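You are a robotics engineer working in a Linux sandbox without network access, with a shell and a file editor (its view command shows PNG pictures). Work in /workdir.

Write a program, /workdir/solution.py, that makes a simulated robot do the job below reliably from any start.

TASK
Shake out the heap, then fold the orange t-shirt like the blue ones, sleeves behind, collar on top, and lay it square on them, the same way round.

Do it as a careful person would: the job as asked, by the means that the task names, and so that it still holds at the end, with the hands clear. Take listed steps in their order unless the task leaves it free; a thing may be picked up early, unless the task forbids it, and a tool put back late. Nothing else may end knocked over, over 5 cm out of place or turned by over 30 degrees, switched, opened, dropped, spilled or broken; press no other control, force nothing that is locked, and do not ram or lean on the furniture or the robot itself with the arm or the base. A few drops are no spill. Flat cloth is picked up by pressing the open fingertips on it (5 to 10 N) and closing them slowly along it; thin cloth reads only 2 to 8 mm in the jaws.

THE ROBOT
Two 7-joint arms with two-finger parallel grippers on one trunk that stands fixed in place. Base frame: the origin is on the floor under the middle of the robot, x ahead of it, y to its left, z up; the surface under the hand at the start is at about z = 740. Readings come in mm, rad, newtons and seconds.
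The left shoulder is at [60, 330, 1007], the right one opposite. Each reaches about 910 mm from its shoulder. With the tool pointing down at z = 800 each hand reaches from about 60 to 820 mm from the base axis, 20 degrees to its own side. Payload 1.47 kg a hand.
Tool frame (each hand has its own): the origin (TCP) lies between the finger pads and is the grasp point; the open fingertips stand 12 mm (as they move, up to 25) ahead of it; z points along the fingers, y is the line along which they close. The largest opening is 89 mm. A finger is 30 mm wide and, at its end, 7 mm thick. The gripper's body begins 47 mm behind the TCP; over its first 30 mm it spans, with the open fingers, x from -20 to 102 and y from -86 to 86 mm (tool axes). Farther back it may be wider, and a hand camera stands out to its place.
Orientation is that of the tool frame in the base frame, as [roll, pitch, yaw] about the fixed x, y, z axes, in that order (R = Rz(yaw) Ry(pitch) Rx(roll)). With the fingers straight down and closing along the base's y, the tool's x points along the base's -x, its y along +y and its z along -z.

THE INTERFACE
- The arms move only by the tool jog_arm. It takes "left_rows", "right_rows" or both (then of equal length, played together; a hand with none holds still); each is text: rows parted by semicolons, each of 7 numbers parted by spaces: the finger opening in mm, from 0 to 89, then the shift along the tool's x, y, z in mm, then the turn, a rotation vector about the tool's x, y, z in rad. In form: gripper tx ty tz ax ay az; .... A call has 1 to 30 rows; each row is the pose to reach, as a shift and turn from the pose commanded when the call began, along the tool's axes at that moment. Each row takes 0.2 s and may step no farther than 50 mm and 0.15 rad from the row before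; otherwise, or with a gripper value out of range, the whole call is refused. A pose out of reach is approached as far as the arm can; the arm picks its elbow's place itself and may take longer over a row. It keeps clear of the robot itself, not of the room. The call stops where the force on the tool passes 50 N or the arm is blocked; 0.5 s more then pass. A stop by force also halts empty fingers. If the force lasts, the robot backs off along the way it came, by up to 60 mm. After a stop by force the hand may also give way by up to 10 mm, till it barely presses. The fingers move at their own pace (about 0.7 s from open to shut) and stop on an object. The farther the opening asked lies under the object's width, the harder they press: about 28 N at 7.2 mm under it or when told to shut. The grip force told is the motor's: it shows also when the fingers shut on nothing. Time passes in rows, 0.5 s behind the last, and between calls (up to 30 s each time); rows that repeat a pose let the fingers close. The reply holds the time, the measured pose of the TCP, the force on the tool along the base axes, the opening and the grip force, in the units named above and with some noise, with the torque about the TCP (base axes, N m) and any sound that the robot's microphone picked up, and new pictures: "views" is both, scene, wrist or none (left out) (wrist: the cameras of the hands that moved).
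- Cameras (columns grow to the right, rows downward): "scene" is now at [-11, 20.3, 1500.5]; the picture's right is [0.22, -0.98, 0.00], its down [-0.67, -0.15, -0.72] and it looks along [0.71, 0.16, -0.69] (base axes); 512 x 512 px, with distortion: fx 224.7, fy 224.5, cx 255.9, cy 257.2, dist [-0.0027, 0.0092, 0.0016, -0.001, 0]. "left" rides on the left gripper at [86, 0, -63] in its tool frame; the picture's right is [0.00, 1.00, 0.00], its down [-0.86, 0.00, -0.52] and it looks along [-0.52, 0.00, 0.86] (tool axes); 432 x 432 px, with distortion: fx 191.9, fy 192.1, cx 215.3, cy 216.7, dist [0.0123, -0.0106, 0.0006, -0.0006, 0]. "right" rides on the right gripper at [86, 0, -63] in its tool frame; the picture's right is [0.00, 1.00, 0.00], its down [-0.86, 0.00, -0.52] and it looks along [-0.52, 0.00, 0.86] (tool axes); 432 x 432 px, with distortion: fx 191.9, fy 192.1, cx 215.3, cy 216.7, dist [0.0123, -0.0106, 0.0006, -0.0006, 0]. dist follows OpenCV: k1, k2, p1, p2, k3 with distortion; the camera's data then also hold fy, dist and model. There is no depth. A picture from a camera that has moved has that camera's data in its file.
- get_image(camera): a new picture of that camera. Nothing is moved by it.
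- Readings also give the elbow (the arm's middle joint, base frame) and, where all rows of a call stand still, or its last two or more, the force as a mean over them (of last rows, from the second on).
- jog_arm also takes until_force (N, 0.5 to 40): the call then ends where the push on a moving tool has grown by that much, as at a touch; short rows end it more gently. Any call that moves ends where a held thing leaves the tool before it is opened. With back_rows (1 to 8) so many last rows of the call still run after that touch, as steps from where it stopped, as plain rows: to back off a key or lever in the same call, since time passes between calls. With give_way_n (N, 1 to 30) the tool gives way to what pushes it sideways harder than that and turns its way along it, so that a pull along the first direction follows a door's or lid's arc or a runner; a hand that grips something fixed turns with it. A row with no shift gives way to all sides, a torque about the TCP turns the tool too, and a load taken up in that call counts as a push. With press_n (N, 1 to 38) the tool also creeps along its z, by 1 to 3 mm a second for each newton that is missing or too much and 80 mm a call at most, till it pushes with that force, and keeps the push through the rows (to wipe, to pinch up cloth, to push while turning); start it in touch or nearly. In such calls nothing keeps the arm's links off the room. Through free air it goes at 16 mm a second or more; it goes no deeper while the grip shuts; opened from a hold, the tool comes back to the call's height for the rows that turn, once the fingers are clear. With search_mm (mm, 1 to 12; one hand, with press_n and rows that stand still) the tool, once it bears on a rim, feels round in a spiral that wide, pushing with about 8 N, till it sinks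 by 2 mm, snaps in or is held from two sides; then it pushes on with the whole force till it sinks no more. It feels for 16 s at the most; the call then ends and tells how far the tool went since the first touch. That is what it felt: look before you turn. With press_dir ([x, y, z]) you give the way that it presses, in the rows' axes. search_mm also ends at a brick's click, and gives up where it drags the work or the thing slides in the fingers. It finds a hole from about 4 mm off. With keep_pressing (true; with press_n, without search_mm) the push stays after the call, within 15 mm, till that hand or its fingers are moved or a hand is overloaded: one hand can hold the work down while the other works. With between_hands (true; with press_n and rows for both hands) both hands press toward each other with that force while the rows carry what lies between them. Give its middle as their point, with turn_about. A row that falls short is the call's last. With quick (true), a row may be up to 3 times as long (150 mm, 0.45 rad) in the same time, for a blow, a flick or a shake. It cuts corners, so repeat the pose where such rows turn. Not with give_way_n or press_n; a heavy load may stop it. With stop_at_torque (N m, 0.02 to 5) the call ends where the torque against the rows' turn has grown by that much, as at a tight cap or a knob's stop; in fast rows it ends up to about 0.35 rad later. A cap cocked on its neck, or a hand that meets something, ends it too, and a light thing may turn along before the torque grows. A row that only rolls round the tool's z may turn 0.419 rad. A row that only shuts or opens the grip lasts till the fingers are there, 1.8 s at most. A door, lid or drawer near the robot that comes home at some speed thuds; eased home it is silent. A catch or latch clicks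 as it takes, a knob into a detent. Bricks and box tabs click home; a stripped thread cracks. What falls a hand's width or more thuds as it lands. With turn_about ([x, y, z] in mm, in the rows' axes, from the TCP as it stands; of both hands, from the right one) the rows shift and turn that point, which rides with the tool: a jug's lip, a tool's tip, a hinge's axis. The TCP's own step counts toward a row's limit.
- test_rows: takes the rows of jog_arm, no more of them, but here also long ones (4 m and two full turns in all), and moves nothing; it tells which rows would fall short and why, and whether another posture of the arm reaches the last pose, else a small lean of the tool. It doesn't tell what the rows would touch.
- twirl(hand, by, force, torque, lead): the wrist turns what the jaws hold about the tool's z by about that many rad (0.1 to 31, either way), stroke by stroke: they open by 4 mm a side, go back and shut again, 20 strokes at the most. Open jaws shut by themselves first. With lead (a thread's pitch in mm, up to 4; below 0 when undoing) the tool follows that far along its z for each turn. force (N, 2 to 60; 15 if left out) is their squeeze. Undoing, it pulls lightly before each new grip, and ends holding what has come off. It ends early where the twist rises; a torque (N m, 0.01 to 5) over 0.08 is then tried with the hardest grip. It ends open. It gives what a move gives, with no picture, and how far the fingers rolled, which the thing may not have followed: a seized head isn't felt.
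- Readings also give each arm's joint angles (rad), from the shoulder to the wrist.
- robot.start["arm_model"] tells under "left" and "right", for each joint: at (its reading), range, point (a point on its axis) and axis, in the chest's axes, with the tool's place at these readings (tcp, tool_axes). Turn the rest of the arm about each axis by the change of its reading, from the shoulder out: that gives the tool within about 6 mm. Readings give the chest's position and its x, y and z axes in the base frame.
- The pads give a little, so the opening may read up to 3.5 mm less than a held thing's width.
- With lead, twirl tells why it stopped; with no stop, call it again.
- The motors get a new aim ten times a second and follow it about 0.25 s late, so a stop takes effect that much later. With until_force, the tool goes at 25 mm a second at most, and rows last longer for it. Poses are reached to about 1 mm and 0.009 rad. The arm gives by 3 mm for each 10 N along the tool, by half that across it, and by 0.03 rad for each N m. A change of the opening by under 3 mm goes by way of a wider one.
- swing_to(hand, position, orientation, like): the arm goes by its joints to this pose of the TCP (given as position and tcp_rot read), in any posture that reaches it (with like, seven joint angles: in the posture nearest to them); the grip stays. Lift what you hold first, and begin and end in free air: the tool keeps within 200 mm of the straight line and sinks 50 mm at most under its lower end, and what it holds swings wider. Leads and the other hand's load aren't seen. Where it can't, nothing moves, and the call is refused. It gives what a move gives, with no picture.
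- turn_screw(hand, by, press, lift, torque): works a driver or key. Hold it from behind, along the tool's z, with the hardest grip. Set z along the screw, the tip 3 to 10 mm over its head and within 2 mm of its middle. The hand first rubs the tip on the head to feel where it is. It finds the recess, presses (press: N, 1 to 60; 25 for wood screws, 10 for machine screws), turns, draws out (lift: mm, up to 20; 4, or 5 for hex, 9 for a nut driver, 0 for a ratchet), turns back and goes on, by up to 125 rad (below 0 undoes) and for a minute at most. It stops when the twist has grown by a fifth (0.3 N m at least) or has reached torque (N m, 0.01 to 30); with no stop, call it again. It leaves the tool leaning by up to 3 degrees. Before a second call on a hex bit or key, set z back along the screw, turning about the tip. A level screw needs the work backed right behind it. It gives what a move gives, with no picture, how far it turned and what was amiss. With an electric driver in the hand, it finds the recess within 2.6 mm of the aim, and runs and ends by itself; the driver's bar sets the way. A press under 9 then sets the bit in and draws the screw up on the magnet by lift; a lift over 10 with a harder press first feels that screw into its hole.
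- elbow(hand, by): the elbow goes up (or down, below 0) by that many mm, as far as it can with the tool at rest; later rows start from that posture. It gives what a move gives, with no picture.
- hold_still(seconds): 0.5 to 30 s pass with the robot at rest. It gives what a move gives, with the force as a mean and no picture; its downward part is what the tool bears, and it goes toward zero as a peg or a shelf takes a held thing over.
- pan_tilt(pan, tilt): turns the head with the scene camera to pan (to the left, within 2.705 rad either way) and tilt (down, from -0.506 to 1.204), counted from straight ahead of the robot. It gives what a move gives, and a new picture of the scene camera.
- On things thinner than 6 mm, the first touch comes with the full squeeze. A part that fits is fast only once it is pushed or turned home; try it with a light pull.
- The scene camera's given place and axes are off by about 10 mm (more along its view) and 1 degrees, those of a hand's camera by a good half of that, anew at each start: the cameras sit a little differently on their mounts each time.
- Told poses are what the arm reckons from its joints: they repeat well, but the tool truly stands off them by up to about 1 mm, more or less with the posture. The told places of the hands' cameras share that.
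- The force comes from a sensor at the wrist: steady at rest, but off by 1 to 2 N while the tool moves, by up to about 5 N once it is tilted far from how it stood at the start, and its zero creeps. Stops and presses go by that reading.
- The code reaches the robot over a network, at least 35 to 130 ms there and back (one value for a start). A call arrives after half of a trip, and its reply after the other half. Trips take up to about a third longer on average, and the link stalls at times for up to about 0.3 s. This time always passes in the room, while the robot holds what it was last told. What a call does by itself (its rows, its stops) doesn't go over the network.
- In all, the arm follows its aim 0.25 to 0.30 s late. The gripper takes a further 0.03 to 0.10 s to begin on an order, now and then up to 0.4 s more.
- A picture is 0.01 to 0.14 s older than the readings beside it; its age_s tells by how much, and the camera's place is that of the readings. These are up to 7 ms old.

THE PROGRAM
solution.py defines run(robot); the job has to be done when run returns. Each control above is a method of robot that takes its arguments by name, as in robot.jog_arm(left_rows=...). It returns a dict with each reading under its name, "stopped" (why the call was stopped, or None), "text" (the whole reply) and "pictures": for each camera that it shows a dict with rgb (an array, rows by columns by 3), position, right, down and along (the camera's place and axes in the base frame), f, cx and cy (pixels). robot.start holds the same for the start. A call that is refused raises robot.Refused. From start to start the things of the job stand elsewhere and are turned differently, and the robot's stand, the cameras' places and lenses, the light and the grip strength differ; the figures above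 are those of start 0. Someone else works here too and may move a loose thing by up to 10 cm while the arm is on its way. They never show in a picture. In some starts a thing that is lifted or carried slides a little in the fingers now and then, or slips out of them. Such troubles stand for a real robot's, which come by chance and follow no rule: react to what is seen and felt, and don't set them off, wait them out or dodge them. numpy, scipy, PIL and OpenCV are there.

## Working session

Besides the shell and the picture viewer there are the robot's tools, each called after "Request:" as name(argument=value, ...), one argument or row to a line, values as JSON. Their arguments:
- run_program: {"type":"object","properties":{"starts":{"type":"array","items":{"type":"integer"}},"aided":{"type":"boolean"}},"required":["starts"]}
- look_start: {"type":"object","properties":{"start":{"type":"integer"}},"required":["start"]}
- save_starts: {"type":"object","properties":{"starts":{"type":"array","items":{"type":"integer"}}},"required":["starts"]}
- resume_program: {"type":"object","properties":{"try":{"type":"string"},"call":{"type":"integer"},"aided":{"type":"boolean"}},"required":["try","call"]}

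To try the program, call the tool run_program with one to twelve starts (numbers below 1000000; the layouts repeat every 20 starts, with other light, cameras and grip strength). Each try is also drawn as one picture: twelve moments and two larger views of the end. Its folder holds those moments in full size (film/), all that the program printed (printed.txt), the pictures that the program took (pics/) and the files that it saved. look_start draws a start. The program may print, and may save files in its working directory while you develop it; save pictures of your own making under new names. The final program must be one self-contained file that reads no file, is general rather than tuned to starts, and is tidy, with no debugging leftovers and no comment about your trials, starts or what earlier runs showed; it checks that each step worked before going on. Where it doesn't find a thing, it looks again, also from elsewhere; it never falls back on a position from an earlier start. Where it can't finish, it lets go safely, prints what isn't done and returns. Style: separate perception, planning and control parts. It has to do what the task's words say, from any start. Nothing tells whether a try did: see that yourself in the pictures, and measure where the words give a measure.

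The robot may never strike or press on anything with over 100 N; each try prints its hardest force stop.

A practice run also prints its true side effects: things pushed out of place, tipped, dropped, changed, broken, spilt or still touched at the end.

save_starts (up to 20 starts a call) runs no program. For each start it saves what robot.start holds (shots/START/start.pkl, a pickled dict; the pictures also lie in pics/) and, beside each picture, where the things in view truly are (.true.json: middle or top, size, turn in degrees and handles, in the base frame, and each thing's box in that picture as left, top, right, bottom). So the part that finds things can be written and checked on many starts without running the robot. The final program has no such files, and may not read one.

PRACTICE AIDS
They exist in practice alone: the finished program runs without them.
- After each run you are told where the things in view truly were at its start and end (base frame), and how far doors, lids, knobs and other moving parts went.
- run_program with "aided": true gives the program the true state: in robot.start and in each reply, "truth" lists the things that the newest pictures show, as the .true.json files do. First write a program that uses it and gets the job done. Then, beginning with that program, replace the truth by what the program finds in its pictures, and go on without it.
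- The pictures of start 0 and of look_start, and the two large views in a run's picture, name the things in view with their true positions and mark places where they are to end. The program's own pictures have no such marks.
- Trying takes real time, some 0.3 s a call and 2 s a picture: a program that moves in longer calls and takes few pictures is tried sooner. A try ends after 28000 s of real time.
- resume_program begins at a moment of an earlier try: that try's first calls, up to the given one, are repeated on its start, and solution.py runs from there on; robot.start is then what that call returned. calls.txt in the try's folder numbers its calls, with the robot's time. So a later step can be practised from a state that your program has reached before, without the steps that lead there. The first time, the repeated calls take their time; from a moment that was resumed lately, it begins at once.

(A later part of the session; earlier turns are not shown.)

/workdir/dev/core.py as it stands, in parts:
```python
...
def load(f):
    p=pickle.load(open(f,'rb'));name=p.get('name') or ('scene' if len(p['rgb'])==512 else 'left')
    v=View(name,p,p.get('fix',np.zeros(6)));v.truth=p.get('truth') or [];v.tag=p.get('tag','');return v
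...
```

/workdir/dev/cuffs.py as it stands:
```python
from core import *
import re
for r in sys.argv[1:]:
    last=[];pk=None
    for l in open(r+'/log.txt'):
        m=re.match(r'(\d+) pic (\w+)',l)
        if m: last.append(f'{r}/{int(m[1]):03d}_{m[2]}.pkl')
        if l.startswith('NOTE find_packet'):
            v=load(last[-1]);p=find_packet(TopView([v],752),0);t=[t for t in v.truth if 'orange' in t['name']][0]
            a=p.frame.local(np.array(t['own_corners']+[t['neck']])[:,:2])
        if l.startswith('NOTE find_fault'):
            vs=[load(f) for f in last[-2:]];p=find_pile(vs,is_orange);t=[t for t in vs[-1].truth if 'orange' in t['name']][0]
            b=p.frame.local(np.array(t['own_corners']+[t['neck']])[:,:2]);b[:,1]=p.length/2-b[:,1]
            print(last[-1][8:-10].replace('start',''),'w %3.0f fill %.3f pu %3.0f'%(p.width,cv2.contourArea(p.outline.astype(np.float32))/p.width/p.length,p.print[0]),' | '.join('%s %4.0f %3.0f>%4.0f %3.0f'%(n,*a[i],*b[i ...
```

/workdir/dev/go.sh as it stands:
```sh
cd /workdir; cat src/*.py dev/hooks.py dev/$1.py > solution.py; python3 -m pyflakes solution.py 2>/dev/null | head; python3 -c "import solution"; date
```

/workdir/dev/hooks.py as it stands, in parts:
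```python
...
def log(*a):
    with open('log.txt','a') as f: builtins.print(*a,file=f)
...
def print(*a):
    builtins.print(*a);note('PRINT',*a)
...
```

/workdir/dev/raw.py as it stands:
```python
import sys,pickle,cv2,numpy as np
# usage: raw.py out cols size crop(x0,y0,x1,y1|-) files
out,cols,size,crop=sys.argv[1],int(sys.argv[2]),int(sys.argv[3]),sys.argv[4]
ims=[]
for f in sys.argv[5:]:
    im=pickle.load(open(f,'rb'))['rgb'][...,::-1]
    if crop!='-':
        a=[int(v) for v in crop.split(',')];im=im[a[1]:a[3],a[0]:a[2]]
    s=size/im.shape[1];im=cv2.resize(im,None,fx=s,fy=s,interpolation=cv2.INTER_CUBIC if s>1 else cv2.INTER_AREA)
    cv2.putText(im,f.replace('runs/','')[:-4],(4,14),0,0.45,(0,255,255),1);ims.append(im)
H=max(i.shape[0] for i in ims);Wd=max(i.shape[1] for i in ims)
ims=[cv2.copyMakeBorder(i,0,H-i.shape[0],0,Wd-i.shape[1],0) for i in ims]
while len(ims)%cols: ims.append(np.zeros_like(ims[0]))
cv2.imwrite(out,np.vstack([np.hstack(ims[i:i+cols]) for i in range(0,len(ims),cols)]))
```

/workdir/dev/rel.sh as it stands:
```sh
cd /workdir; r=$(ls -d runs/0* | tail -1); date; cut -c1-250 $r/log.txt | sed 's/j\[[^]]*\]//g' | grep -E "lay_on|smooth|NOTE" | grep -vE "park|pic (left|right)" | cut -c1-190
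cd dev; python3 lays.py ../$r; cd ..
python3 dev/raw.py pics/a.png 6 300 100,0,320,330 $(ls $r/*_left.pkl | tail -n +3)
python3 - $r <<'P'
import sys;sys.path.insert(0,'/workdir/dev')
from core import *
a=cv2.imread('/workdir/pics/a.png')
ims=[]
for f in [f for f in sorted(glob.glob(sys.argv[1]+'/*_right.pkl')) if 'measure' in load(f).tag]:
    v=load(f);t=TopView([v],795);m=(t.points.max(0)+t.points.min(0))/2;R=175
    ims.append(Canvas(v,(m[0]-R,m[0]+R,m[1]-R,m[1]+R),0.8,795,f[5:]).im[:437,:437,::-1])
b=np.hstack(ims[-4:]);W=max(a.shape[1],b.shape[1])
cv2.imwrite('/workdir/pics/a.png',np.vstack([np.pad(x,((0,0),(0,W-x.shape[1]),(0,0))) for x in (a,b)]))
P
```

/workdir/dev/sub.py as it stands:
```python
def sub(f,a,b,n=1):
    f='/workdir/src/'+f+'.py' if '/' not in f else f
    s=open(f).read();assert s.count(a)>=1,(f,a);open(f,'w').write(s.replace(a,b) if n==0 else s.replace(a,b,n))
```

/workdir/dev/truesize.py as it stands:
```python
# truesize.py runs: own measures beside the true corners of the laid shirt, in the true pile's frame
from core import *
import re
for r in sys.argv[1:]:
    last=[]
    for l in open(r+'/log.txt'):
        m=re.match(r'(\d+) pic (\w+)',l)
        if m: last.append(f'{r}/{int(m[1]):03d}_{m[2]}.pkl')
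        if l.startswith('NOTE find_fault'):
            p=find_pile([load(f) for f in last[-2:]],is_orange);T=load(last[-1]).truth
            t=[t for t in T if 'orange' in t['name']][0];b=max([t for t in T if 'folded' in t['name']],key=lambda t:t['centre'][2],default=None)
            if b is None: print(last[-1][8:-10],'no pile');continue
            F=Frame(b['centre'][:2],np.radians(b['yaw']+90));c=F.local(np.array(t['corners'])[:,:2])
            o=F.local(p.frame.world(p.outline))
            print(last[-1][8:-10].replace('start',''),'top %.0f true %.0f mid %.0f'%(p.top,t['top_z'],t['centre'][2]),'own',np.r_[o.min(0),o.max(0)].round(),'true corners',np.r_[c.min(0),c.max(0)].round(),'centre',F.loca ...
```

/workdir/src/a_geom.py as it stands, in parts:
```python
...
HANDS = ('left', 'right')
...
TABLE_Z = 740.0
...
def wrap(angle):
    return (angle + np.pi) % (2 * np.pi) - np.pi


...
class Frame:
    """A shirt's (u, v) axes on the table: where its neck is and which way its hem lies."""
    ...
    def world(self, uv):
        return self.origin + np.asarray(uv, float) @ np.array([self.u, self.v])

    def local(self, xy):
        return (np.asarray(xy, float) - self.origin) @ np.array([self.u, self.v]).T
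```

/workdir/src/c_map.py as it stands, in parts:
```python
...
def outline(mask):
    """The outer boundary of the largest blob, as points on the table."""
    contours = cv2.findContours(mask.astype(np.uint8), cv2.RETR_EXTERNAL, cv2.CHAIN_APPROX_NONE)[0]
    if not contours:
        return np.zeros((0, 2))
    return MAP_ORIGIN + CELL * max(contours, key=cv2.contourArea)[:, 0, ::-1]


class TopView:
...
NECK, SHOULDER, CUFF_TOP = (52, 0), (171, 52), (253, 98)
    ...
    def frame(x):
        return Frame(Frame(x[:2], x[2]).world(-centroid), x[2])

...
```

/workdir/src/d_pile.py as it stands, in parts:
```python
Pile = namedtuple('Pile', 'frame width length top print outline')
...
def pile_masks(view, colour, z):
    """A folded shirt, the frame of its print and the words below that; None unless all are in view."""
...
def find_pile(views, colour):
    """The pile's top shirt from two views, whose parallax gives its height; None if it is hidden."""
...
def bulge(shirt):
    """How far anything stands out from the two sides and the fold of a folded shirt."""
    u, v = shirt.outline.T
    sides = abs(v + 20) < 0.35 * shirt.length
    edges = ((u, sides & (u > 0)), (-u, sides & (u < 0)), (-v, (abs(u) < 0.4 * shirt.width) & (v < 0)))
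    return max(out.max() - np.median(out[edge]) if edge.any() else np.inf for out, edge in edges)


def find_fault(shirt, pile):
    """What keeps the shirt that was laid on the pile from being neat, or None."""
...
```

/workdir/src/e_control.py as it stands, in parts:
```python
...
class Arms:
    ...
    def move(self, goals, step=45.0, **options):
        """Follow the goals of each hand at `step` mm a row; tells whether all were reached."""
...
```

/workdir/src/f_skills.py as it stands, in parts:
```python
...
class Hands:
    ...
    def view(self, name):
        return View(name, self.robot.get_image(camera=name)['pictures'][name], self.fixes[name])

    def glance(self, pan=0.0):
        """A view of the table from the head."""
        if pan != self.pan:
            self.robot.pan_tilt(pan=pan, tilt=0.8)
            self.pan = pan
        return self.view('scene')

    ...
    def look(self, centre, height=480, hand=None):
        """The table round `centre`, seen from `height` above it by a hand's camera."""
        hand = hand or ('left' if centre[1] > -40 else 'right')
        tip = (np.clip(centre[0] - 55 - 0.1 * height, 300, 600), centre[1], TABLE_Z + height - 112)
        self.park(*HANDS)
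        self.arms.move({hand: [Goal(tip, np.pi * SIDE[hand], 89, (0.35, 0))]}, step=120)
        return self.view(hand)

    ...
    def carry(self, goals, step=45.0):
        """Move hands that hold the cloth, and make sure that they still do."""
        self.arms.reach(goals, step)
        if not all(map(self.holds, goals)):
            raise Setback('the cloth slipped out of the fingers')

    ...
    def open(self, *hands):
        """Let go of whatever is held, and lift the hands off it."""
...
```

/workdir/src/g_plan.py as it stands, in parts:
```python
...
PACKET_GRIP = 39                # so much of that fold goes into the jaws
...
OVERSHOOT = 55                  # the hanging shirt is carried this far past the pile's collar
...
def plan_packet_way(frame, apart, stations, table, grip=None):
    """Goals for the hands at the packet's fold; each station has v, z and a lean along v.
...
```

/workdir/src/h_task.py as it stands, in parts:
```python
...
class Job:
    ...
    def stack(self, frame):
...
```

```bash
cd /workdir/dev; cat > e37.py <<'E'
PILES={0:Pile(Frame((608.7,-345.2),0.468),215.7,238.3,776.2,np.array([3.8,-37.4]),None)}
def lay_on_pile(self, packet, apart):
    def way(*stations, grip=None):
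        stations = [(v, self.pile.top + up, lean) for v, up, lean in stations]
        return plan_packet_way(self.pile.frame, apart, stations, self.hands.table, grip)
    half, hang = packet.length / 2, packet.length - 12
    end = PACKET_GRIP + 3 - half
    self.on_pile = True
    self.hands.carry(way((half, hang + 28, 0.55), (half + OVERSHOOT - 12, hang + 22, 0.6),
                         (half + OVERSHOOT - 12, hang - 32, 0.6)), step=30)
    self.hands.view('left')
    for st in [(half - 38, hang - 50, 0.4), (half - 88, 148, 0.2), (half - 142, 92, 0.2)]:
        self.hands.carry(way(st), step=25);self.hands.view('left');self.hands.glance()
    self.hands.carry(way((end + 25, 41, 0.25), (end, 22, 0.28)), step=25)
    self.hands.view('left')
    self.arms.move(way((end - 10, 25, 0.22), (end - 21, 25, 0.1), (end - 27, 16, 0), (end - 64, 15, 0), grip=24),
                   step=12)
    self.hands.open(*HANDS)
Job.lay_on_pile=lay_on_pile
def run(robot):
    job=Job(robot);job.pile=PILES[0]
    job.bring_pile_within_reach=lambda:None
    try: job.stack(Frame((390,80),0.03))
    except Setback as e: print(e)
E
cd ..; sh dev/go.sh e37
```

```text
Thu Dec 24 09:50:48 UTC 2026
```

Request:
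resume_program(
  try="038_start183",
  call=132,
  aided=true,
)

```text
start 183: the program ran to its end; ended at 253 s after 41 calls; force stops 0; side effects: none; picture: runs/054_start183/film.png
truly, at the start (base frame, mm): orange club t-shirt middle [485.0, 95.0, 777.0], its own corners (two of the hem, then the upper outer ends) [[473.0, 163.0, 742.0], [503.0, 119.0, 742.0], [495.0, -14.0, 741.0], [422.0, 109.0, 745.0]], the middle of its top edge [478.0, 59.0, 797.0], 16% lying open; folded club t-shirt middle [610.0, -345.0, 771.0], turned -62.0 degrees; folded club t-shirt middle [615.0, -340.0, 750.0], turned -63.0 degrees
truly, at the end (base frame, mm): orange club t-shirt middle [592.0, -358.0, 795.0], its own corners (two of the hem, then the upper outer ends) [[655.0, -281.0, 787.0], [675.0, -332.0, 787.0], [633.0, -358.0, 788.0], [601.0, -327.0, 784.0]], the middle of its top edge [712.0, -304.0, 783.0], 29% lying open; folded club t-shirt middle [610.0, -345.0, 771.0], turned -62.0 degrees; folded club t-shirt middle [615.0, -340.0, 750.0], turned -63.0 degrees
```

```bash
cd /workdir; sh dev/rel.sh; cd dev; python3 cuffs.py ../runs/054_*
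```

```text
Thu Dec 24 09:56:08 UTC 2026
NOTE find_packet [387.4  72.6] 0.03 230.115 258.287 0.919
16 [140s sim 229.1] reach/lay_on_pile/stack l:[725, -195, 995] w6.4 F[1.3, -1.7, 1.8]  r:[797, -340, 992] w6.4 F[-0.3, -3.1, -1.1] 
18 [151s sim 230.8] reach/lay_on_pile/stack l:[653, -232, 976] w6.4 F[0.9, -0.9, 1.0]  r:[725, -376, 974] w6.4 F[-0.2, -1.9, -0.8] 
20 [158s sim 232.0] lay_on_pile/stack/run l:[653, -231, 976] w6.4 F[0.8, -0.9, 1.2]  r:[725, -376, 974] w6.4 F[0.0, -2.1, -0.8] 
21 pic scene lay_on_pile/stack/run [[689.0, -260.0, 785.0], [713.0, -311.0, 784.0], [686.0, -339.0, 816.0], [667.0, -297.0, 839.0]] [724.0, -278.0, 750.0] 0.11
22 [166s sim 233.4] reach/lay_on_pile/stack l:[608, -254, 929] w6.4 F[0.6, -0.1, 0.8]  r:[681, -399, 926] w6.4 F[0.2, -1.5, 0.5] 
24 pic scene lay_on_pile/stack/run [[690.0, -260.0, 785.0], [710.0, -312.0, 783.0], [646.0, -358.0, 782.0], [610.0, -319.0, 788.0]] [724.0, -279.0, 746.0] 0.15
25 [186s sim 235.3] reach/lay_on_pile/stack l:[560, -279, 872] w6.4 F[0.4, -0.3, 0.4]  r:[632, -424, 870] w6.4 F[0.1, -1.2, 0.0] 
27 pic scene lay_on_pile/stack/run [[689.0, -260.0, 786.0], [710.0, -312.0, 783.0], [645.0, -358.0, 782.0], [606.0, -318.0, 782.0]] [732.0, -276.0, 753.0] 0.2
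28 [211s sim 237.4] reach/lay_on_pile/stack l:[494, -313, 801] w6.9 F[1.7, -0.1, 2.6]  r:[566, -457, 800] w6.4 F[0.8, -1.2, 1.6] 
30 [225s sim 239.6] lay_on_pile/stack/run l:[437, -342, 793] w23.7 F[0.1, 0.1, 0.2]  r:[508, -486, 792] w23.7 F[0.9, -0.9, 0.9] 
31 [234s sim 242.2] open/lay_on_pile/stack l:[437, -342, 898] w39.6 F[0.0, 0.4, -0.1]  r:[509, -486, 897] w39.6 F[0.0, -0.8, 0.9] 
NOTE find_pile [ 602.6 -354. ] 0.424 [216.4 242.7 813.3] [  8.1 -33. ] bulge 5.353 fill 0.903
NOTE find_fault None edges [ -8.2 -13.7] [-5.  -6.3] -0.044
NOTE has_moved False
054_183/038 pk 230 prot  4  1 notch   4   3 half-widths sh 108 108 mid 106 103 fold 104 103 fill 0.903 top 813 pu   8 6.9/6.9(-0.5) 6.4/6.4 6.4/6.4
054_183/038 w 216 fill 0.903 pu   8 Lc    1  91>  25 112 | Rc  -22  77> -16  95 | Lh   59  24>  45  44 | Rh  -40  31> -10  46 | n    1   7>   1   1
```

View /workdir/pics/a.png

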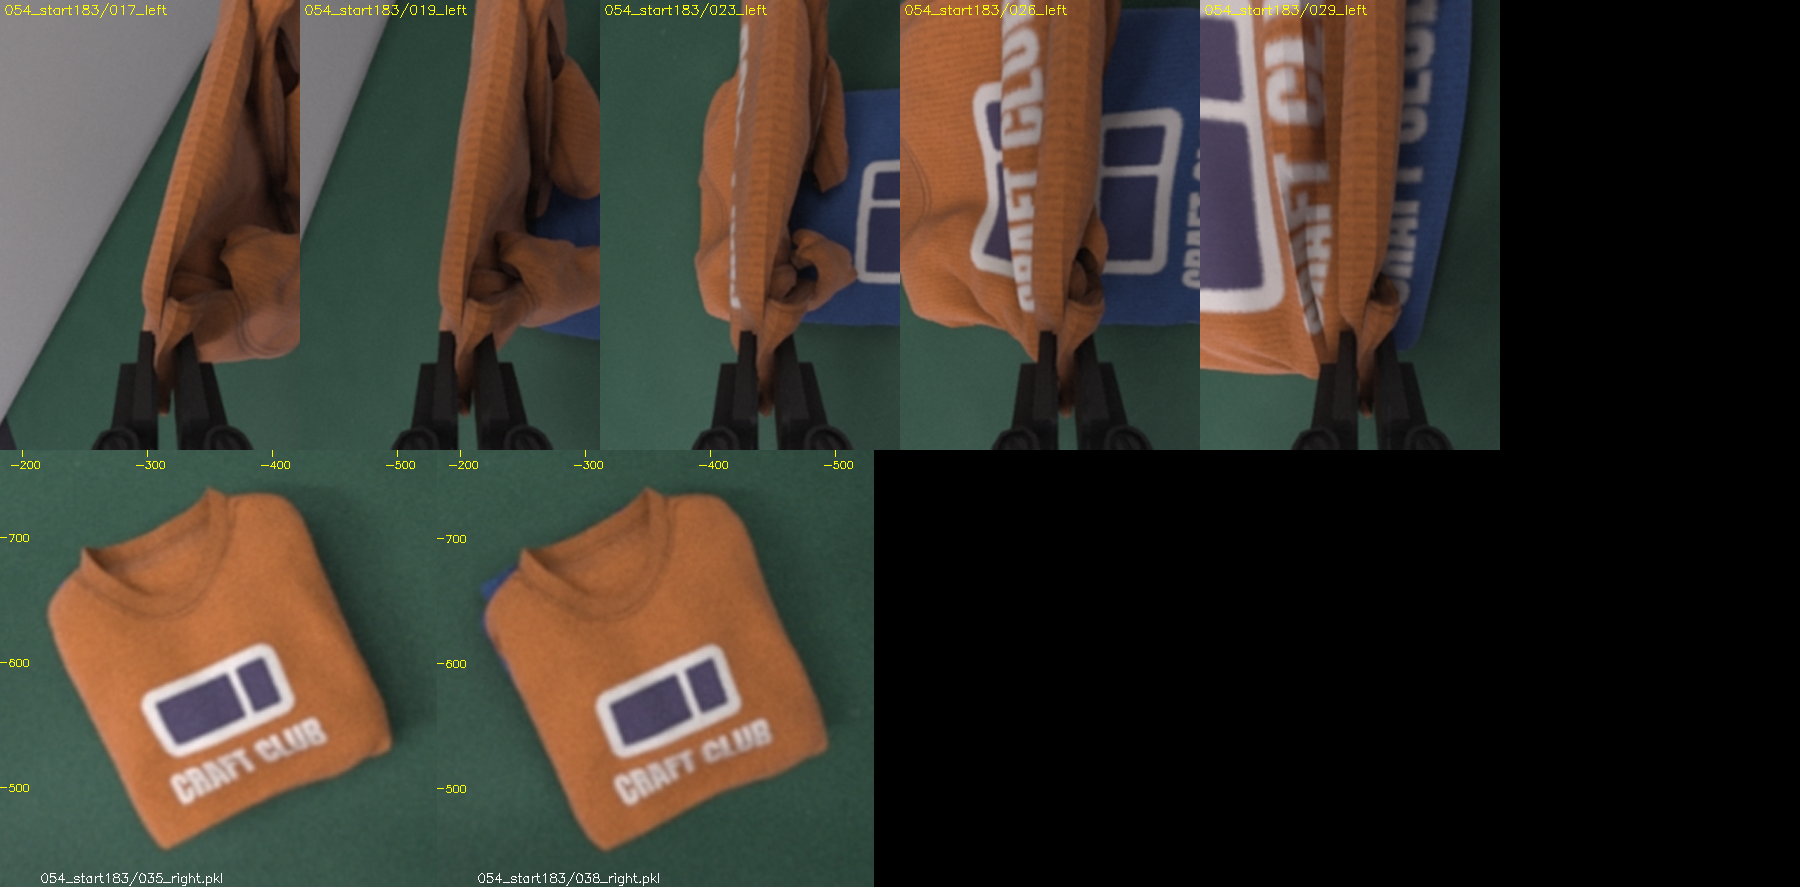

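```bash
cd /workdir; cp -r src src_v053; cd dev; cat > /tmp/ed.py <<'E'
from sub import sub
sub('h_task', '''        """Lay the hanging packet on the pile collar first, which turns it face up, and stroke its fold flat."""
''', '''        """Lay the hanging packet on the pile collar first, which turns it face up, and stroke its fold flat.

        What still hangs is kept plumb, so that the sleeves do not swing out from behind.
        """
''')
sub('h_task', "end = PACKET_GRIP + 3 - half", "end = PACKET_GRIP + 8 - half")
sub('h_task', '''        self.hands.carry(way((half, hang + 28, 0.55), (half + OVERSHOOT - 12, hang + 22, 0.6),
                             (half + OVERSHOOT - 12, hang - 32, 0.6)), step=30)
        self.hands.carry(way((half - 38, hang - 46, 0.55), (half - 0.52 * hang, 0.58 * hang, 0.45),
                             (end + 25, 41, 0.3), (end, 22, 0.28)), step=25)
''', '''        self.hands.carry(way((half, hang + 28, 0.55), (half + OVERSHOOT - 12, hang + 22, 0.6),
                             (half + OVERSHOOT - 12, hang - 32, 0.6)), step=30)
        self.hands.carry(way((half - 38, hang - 50, 0.4), (half - 88, hang - 98, 0.2), (end + 72, 92, 0.2),
                             (end + 22, 41, 0.25), (end, 22, 0.28)), step=18)
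''')
sub('g_plan', "CREASE = 106 ", "CREASE = 109 ")
sub('d_pile', '''Pile = namedtuple('Pile', 'frame width length top print outline')''', '''Pile = namedtuple('Pile', 'frame width length top print collar outline')''')
sub('d_pile', '''`top` is the height of its print; the print's middle and the outline are given in that frame.
''', '''`top` is the height of its print. The print's middle, the outline and the u of the collar, which
lies straight above the print, are given in that frame.
''')
sub('d_pile', '''def find_pile(views, colour):
    """The pile's top shirt from two views, whose parallax gives its height; None if it is hidden."""''', '''def find_pile(views, colour, base):
    """A folded shirt that lies at the height `base` or above, from two views; None if it is hidden."""''')
sub('d_pile', "masks = [pile_masks(view, colour, top - 14) for view in views]", "masks = [pile_masks(view, colour, (top + base) / 2 - 2) for view in views]")
sub('d_pile', '''    return Pile(frame, *size, top, frame.local(patch.mean(0)), frame.local(outline(shirt)))
''', '''    centre = frame.local(patch.mean(0))
    collar = centre[0] + (size[1] / 2 - centre[1]) * (up @ frame.u)
    return Pile(frame, *size, top, centre, collar, frame.local(outline(shirt)))
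''')
sub('h_task', '''            pile = find_pile([self.hands.look(middle + [0, aside], height, 'right') for aside in (-90, 90)], colour)
''', '''            views = [self.hands.look(middle + [0, aside], height, 'right') for aside in (-90, 90)]
            pile = find_pile(views, colour, self.pile.top if colour is is_orange else TABLE_Z)
''')
E
python3 /tmp/ed.py 2>&1 || PYTHONPATH=. python3 /tmp/ed.py
sed -i 's/find_pile(\(.*\),is_orange)/find_pile(\1,is_orange,776)/' lays.py cuffs.py widths.py truesize.py 2>/dev/null
cat > judge.py <<'E'
from core import *
import re
for r in sys.argv[1:]:
    last=[]
    for l in open(r+'/log.txt'):
        m=re.match(r'(\d+) pic (\w+)',l)
        if m: last.append(f'{r}/{int(m[1]):03d}_{m[2]}.pkl')
        if l.startswith('NOTE find_pile'): pics=last[-2:]
        if l.startswith('NOTE find_packet'): pile=find_pile([load(f) for f in pics],is_blue,740)
        if l.startswith('NOTE find_fault'):
            vs=[load(f) for f in last[-2:]];p=find_pile(vs,is_orange,pile.top);t=[t for t in vs[-1].truth if 'orange' in t['name']]
            n=p.frame.local(t[0]['neck'][:2])[0] if t else np.nan
            b=pile.frame.local(p.frame.world(p.outline));w=np.array([pile.width,pile.length])/2
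            print(last[-1][8:-10].replace('start',''),'pile %3.0f %3.0f c%3.0f | %3.0f %3.0f top %2.0f fill %.3f bulge %2.0f print %3.0f %3.0f collar %3.0f (true %3.0f)'%(pile.width,pile.length,pile.collar,p.width,p.length,p.top-pile.top,cv2.contourArea(p.outline.astype(np.float32))/p.width/p.length,bulge(p),*(p.print-pile.print),p.collar,n),'edges %3.0f %3.0f %3.0f %3.0f ang %5.2f'%(*(b.min(0)+w),*(b.max(0)-w),wrap(p.frame.angle-pile.frame.angle)),find_fault(p,pile))
E
python3 judge.py ../runs/053_* ../runs/045_*
```

```text
Traceback (most recent call last):
  File "/tmp/ed.py", line 1, in <module>
    from sub import sub
ModuleNotFoundError: No module named 'sub'
053_200/146 pile 214 240 c  3 | 222 250 top 38 fill 0.877 bulge 10 print  -2  10 collar   1 (true   5) edges   4  -7  12   5 ang  0.02 None
053_201/215 pile 217 243 c  1 | 199 237 top 44 fill 0.894 bulge  8 print  -0  11 collar   6 (true   6) edges   8   0 -11  -5 ang -0.01 None
053_203/152 pile 217 240 c  2 | 229 247 top 40 fill 0.849 bulge  8 print  -2   5 collar   8 (true   5) edges  -7 -10   5  -5 ang -0.04 is not a rectangle
053_203/302 pile 216 240 c  0 | 209 253 top 33 fill 0.874 bulge 10 print -16  15 collar -18 (true -20) edges   7  -7   3   8 ang  0.04 None
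053_207/151 pile 216 241 c  4 | 193 247 top 44 fill 0.883 bulge  6 print   5   7 collar  17 (true  -2) edges  14  -3  -8   4 ang -0.02 is not of the size of the blue ones
053_207/325 pile 216 241 c  4 | 223 247 top 32 fill 0.890 bulge  8 print  23  -8 collar  37 (true  21) edges  -8  -5  -0   3 ang  0.04 does not show its collar in the middle
053_210/301 pile 216 242 c  5 | 203 248 top 39 fill 0.899 bulge  6 print  12   7 collar  14 (true   4) edges   6  -3  -7   5 ang -0.01 None
053_213/203 pile 213 236 c  5 | 196 247 top 41 fill 0.889 bulge  8 print   9  14 collar  12 (true   6) edges   7  -3 -10  10 ang  0.01 None
053_214/198 pile 213 238 c  3 | 227 252 top 39 fill 0.855 bulge 14 print   2  11 collar   7 (true  -7) edges  -2 -11  12   6 ang -0.03 is not a rectangle
053_215/165 pile 216 241 c  4 | 213 252 top 40 fill 0.873 bulge  7 print -15   4 collar -20 (true -24) edges   3 -11  -1   1 ang  0.00 None
053_216/200 pile 213 240 c  7 | 219 251 top 28 fill 0.898 bulge  4 print -26   9 collar -31 (true -18) edges  -3 -16   6   4 ang  0.07 does not show its collar in the middle
053_218/288 pile 213 239 c  9 | 214 265 top 34 fill 0.819 bulge 14 print   3  -9 collar  45 (true  29) edges  -2  -6   1  23 ang -0.06 is not of the size of the blue ones
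053_222/161 pile 214 242 c  3 | 208 250 top 41 fill 0.898 bulge  5 print   2  10 collar   7 (true  11) edges  -4 -15  -9  -4 ang -0.02 None
045_184/160 pile 215 241 c  2 | 228 251 top 31 fill 0.856 bulge 13 print -12   4 collar -14 (true  -5) edges  -2 -11  17   7 ang  0.06 is not a rectangle
045_185/147 pile 217 241 c  1 | 229 243 top 37 fill 0.881 bulge  7 print   0  -2 collar   1 (true   9) edges   3 -10  11  -5 ang -0.03 None
045_186/146 pile 216 243 c  8 | 221 252 top 35 fill 0.874 bulge 11 print -14   7 collar -13 (true  -9) edges   2 -16   7  -8 ang  0.02 None
045_187/146 pile 214 241 c  4 | 230 249 top 40 fill 0.845 bulge 15 print  -6  14 collar   8 (true -13) edges -10 -13   5  -1 ang -0.02 is not a rectangle
045_187/334 pile 214 241 c  4 | 216 247 top 43 fill 0.879 bulge  9 print   4   7 collar   8 (true   3) edges  -3 -10  -1  -2 ang -0.01 None
045_188/170 pile 216 242 c 12 | 211 256 top 40 fill 0.830 bulge 14 print  -1   6 collar   6 (true  -5) edges   7  -6   2   7 ang  0.04 is not a rectangle
045_188/335 pile 214 241 c 12 | 214 246 top 33 fill 0.864 bulge 12 print  -6  12 collar  -1 (true  -0) edges   2  -9   3  -2 ang  0.05 None
045_189/249 pile 213 240 c  5 | 234 251 top 30 fill 0.887 bulge  7 print -11   8 collar   2 (true  -2) edges  -9 -11  13   3 ang  0.00 is not of the size of the blue ones
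045_190/218 pile 217 242 c  7 | 234 257 top 34 fill 0.832 bulge 20 print -30   8 collar -38 (true -26) edges  -6 -10  15   6 ang  0.07 is not a rectangle
045_191/333 pile 216 243 c  9 | 208 247 top 41 fill 0.875 bulge  9 print   3   5 collar  14 (true  -1) edges  10 -10   5  -7 ang  0.04 None
045_192/250 pile 217 244 c  6 | 216 254 top 35 fill 0.831 bulge 12 print  -8  -5 collar  -5 (true   0) edges   7 -13   7  -1 ang  0.03 is not a rectangle
045_197/156 pile 217 242 c  8 | 228 250 top 29 fill 0.886 bulge 12 print -25   8 collar -22 (true -26) edges  -1 -14  19  -6 ang  0.06 does not show its collar in the middle
045_197/336 pile 213 242 c  5 | 252 250 top 28 fill 0.841 bulge 11 print  36   8 collar  39 (true  17) edges -18 -12  19   3 ang  0.06 is not of the size of the blue ones
045_199/203 pile 215 241 c 11 | 232 256 top 36 fill 0.856 bulge 12 print -15   9 collar   2 (true -15) edges  -3  -5  18  10 ang  0.05 is not a rectangle
045_202/157 pile 215 239 c  3 | 223 256 top 34 fill 0.863 bulge 16 print -12  11 collar -21 (true -16) edges  -4 -11   3   8 ang  0.00 has something sticking out
045_202/303 pile 215 240 c  2 | 231 249 top 36 fill 0.843 bulge 24 print   6   7 collar   8 (true   4) edges  -9 -14   8  -2 ang -0.03 is not a rectangle
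```

```bash
cd /workdir/dev; grep -n "NECK" ../src/*.py | head -3; cat > /tmp/ed.py <<'E'
from sub import sub
sub('d_pile', '''Pile = namedtuple('Pile', 'frame width length top print collar outline')''', '''Pile = namedtuple('Pile', 'frame width length top print outline')''')
sub('d_pile', '''`top` is the height of its print. The print's middle, the outline and the u of the collar, which
lies straight above the print, are given in that frame.
''', '''`top` is the height of its print; the print's middle and the outline are given in that frame.
''')
sub('d_pile', '''    centre = frame.local(patch.mean(0))
    collar = centre[0] + (size[1] / 2 - centre[1]) * (up @ frame.u)
    return Pile(frame, *size, top, centre, collar, frame.local(outline(shirt)))
''', '''    return Pile(frame, *size, top, frame.local(patch.mean(0)), frame.local(outline(shirt)))


def collar_offset(shirt):
    """How far the collar, whose two tips are a folded shirt's farthest points, lies off the middle."""
    u, v = shirt.outline.T
    shifts = np.arange(-45, 46)
    reach = [sum(v[abs(u - shift - tip) < 8].mean() if (abs(u - shift - tip) < 8).any() else 0
                 for tip in (-NECK[0], NECK[0])) for shift in shifts]
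    return shifts[np.argmax(reach)]
''')
E
PYTHONPATH=. python3 /tmp/ed.py
cat > coll.py <<'E'
from core import *
import re
E=[]
for r in sys.argv[1:]:
    last=[]
    for l in open(r+'/log.txt'):
        m=re.match(r'(\d+) pic (\w+)',l)
        if m: last.append(f'{r}/{int(m[1]):03d}_{m[2]}.pkl')
        if l.startswith('NOTE find_fault'):
            vs=[load(f) for f in last[-2:]];p=find_pile(vs,is_orange,776);t=[t for t in vs[-1].truth if 'orange' in t['name']]
            n=p.frame.local(t[0]['neck'][:2])[0]
            o=p.outline;u,v=o.T;far=v>0;u,v=u[far],v[far]
            tips=[u[np.argmax(v+0.15*s*u-1000*(abs(u-s*52)>45))] for s in (1,-1)]
            print(last[-1][8:-10],'true %3.0f'%n,'tips %3.0f %3.0f mid %3.0f'%(*tips,np.mean(tips)),'pu %3.0f'%(p.print[0]-4));E.append((np.mean(tips)-n,p.print[0]-4-n))
print(np.mean(E,0),np.std(E,0))
E
python3 coll.py ../runs/053_* ../runs/045_*
```

```text
../src/c_map.py:90:NECK, SHOULDER, CUFF_TOP = (52, 0), (171, 52), (253, 98)
../src/c_map.py:92:HALF_SHIRT = np.array([(20, 10), NECK, (62, 14), SHOULDER, CUFF_TOP, CUFF_LOW, ARMPIT, HEM], float)
../src/c_map.py:94:NECKLINE = np.array([(6, 14), (20, 12), (40, 7), (57, 0), (70, 9), (95, 21)], float)
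053_start200/146 true   5 tips  60 -48 mid   6 pu  -2
053_start201/215 true   6 tips  69 -51 mid   9 pu  -0
053_start203/152 true   4 tips  59 -50 mid   4 pu  -2
053_start203/302 true -20 tips  35 -77 mid -21 pu -16
053_start207/151 true  -2 tips  55 -54 mid   1 pu   5
053_start207/325 true  21 tips  91 -82 mid   4 pu  23
053_start210/301 true   4 tips  60 -48 mid   6 pu  13
053_start213/203 true   6 tips  62 -44 mid   9 pu  10
053_start214/198 true  -9 tips  42 -60 mid  -9 pu   4
053_start215/165 true -25 tips  30 -76 mid -23 pu -13
053_start216/200 true -18 tips  39 -74 mid -18 pu -25
053_start218/288 true  29 tips  89 -83 mid   3 pu   4
053_start222/161 true   7 tips  61 -48 mid   7 pu   3
045_start184/160 true  -6 tips  52 -62 mid  -5 pu -12
045_start185/147 true   7 tips  89 -46 mid  22 pu   0
045_start186/146 true -10 tips  44 -68 mid -12 pu -14
045_start187/146 true -14 tips  42 -64 mid -11 pu  -6
045_start187/334 true   3 tips  57 -52 mid   2 pu   5
045_start188/170 true  -7 tips  71 -61 mid   5 pu  -1
045_start188/335 true   3 tips  55 -57 mid  -1 pu  -3
045_start189/249 true  -2 tips  50 -56 mid  -3 pu -10
045_start190/218 true -27 tips  28 -83 mid -28 pu -31
045_start191/333 true  -0 tips  58 -53 mid   2 pu   3
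045_start192/250 true   0 tips  41 -73 mid -16 pu  -7
045_start197/156 true -25 tips  33 -71 mid -19 pu -26
045_start197/336 true  20 tips  46 -24 mid  11 pu  37
045_start199/203 true -15 tips  35 -67 mid -16 pu -15
045_start202/157 true -16 tips  34 -68 mid -17 pu -13
045_start202/303 true   5 tips  61 -48 mid   7 pu   6
[-0.9 -0.4] [7.7 8.2]
```

```bash
cd /workdir/dev; cat > /tmp/ed.py <<'E'
from sub import sub
sub('d_pile', '''    """How far the collar, whose two tips are a folded shirt's farthest points, lies off the middle."""
    u, v = shirt.outline.T
    shifts = np.arange(-45, 46)
    reach = [sum(v[abs(u - shift - tip) < 8].mean() if (abs(u - shift - tip) < 8).any() else 0
                 for tip in (-NECK[0], NECK[0])) for shift in shifts]
    return shifts[np.argmax(reach)]
''', '''    """How far the collar, whose two tips are a folded shirt's farthest points, lies off the middle."""
    u, v = shirt.outline.T
    return np.mean([u[np.argmax(np.where(abs(u - side * NECK[0]) < 45, v + 0.15 * side * u, -np.inf))]
                    for side in (1, -1)])
''')
sub('d_pile', "abs(shift[0]) > 18 or abs(shift[1]) > 25,", "max(abs(collar_offset(shirt)), abs(shift[0])) > 18 or abs(shift[1]) > 25,")
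sub('d_pile', "'does not show its collar in the middle': max(abs(collar_offset(shirt)), abs(shift[0])) > 18 or abs(shift[1]) > 25,", "'does not show its collar in the middle': (max(abs(collar_offset(shirt)), abs(shift[0])) > 18\n                                                   or abs(shift[1]) > 25),")
E
PYTHONPATH=. python3 /tmp/ed.py; sed -i 's/pile.length,pile.collar,/pile.length,collar_offset(pile),/; s/,p.collar,n)/,collar_offset(p),n)/' judge.py; python3 judge.py ../runs/054_* ../runs/053_start20[01] 2>&1 | tail -3; cat full.py; cd ..; sh dev/go.sh full
```

```text
    if l.startswith('NOTE find_packet'): pile=find_pile([load(f) for f in pics],is_blue,740)
                                                                          ^^^^
NameError: name 'pics' is not defined
PATIENCE=300
CACHED=False
_pu=Job.pick_up
def pick_up(self,*a):
    r=_pu(self,*a);self.hands.view('left');return r
Job.pick_up=pick_up
_run=run
def run(robot):
    _run(robot)
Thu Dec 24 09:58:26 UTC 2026
```

```bash
cd /workdir/dev; python3 judge.py ../runs/053_start20[01]; cat spreads.py; python3 spreads.py ../runs/053_start219 ../runs/053_start218 ../runs/053_start210 ../runs/053_start201 ../runs/053_start213
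```

```text
053_200/146 pile 214 240 c 21 | 222 250 top 38 fill 0.877 bulge 10 print  -2  10 collar   9 (true   5) edges   4  -7  12   5 ang  0.02 None
053_201/215 pile 217 243 c 21 | 199 237 top 44 fill 0.894 bulge  8 print  -0  11 collar  12 (true   6) edges   8   0 -11  -5 ang -0.01 None
# spreads.py runs... : every survey with recognised lies, and every laid-out glance
from core import *
import re
ims=[]
for r in sys.argv[1:]:
    L=open(r+'/log.txt').read().split('\n');last=[]
    for i,l in enumerate(L):
        m=re.match(r'(\d+) pic (\w+)',l)
        if m: last.append(f'{r}/{int(m[1]):03d}_{m[2]}.pkl')
        if l.startswith('NOTE recognise') and not os.environ.get('LAID') and (not os.environ.get('NONE') or 'None' in L[i+1]) or l.startswith('NOTE find_laid_out') and not os.environ.get('NONE'):
            v=load(last[-1]);t=TopView([v]);m=(t.points.max(0)+t.points.min(0))/2;R=330
            if t.area<45000 and 'recog' in l and not os.environ.get('ALL'): continue
            c=Canvas(v,(m[0]-R,m[0]+R,m[1]-R,m[1]+R),1.45*1.0,744,last[-1].split('runs/')[-1][:-4].replace('start',''));c.truth(v)
            im=cv2.resize(c.im,(304,304),interpolation=cv2.INTER_AREA)
            if 'recog' in l:
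                txt=L[i+1].split()[-1];nx=[x for x in L[i:] if x.startswith('NOTE tighten')]
                txt+=' '+(nx[0].split()[-1][:3] if nx else '')
                for k,cs in eval(l[l.index('['):])[:1]:
                    for p in cs: cv2.circle(im,(int((m[1]+R-p[1])/2/R*304),int((m[0]+R-p[0])/2/R*304)),6,(255,255,255),1)
            else: txt='fit '+l.split('fit')[1].split()[0]
            cv2.putText(im,txt,(4,30),0,0.6,(0,255,255),2);ims.append(im)
sheet(ims,int(os.environ.get('COLS',6)))
```

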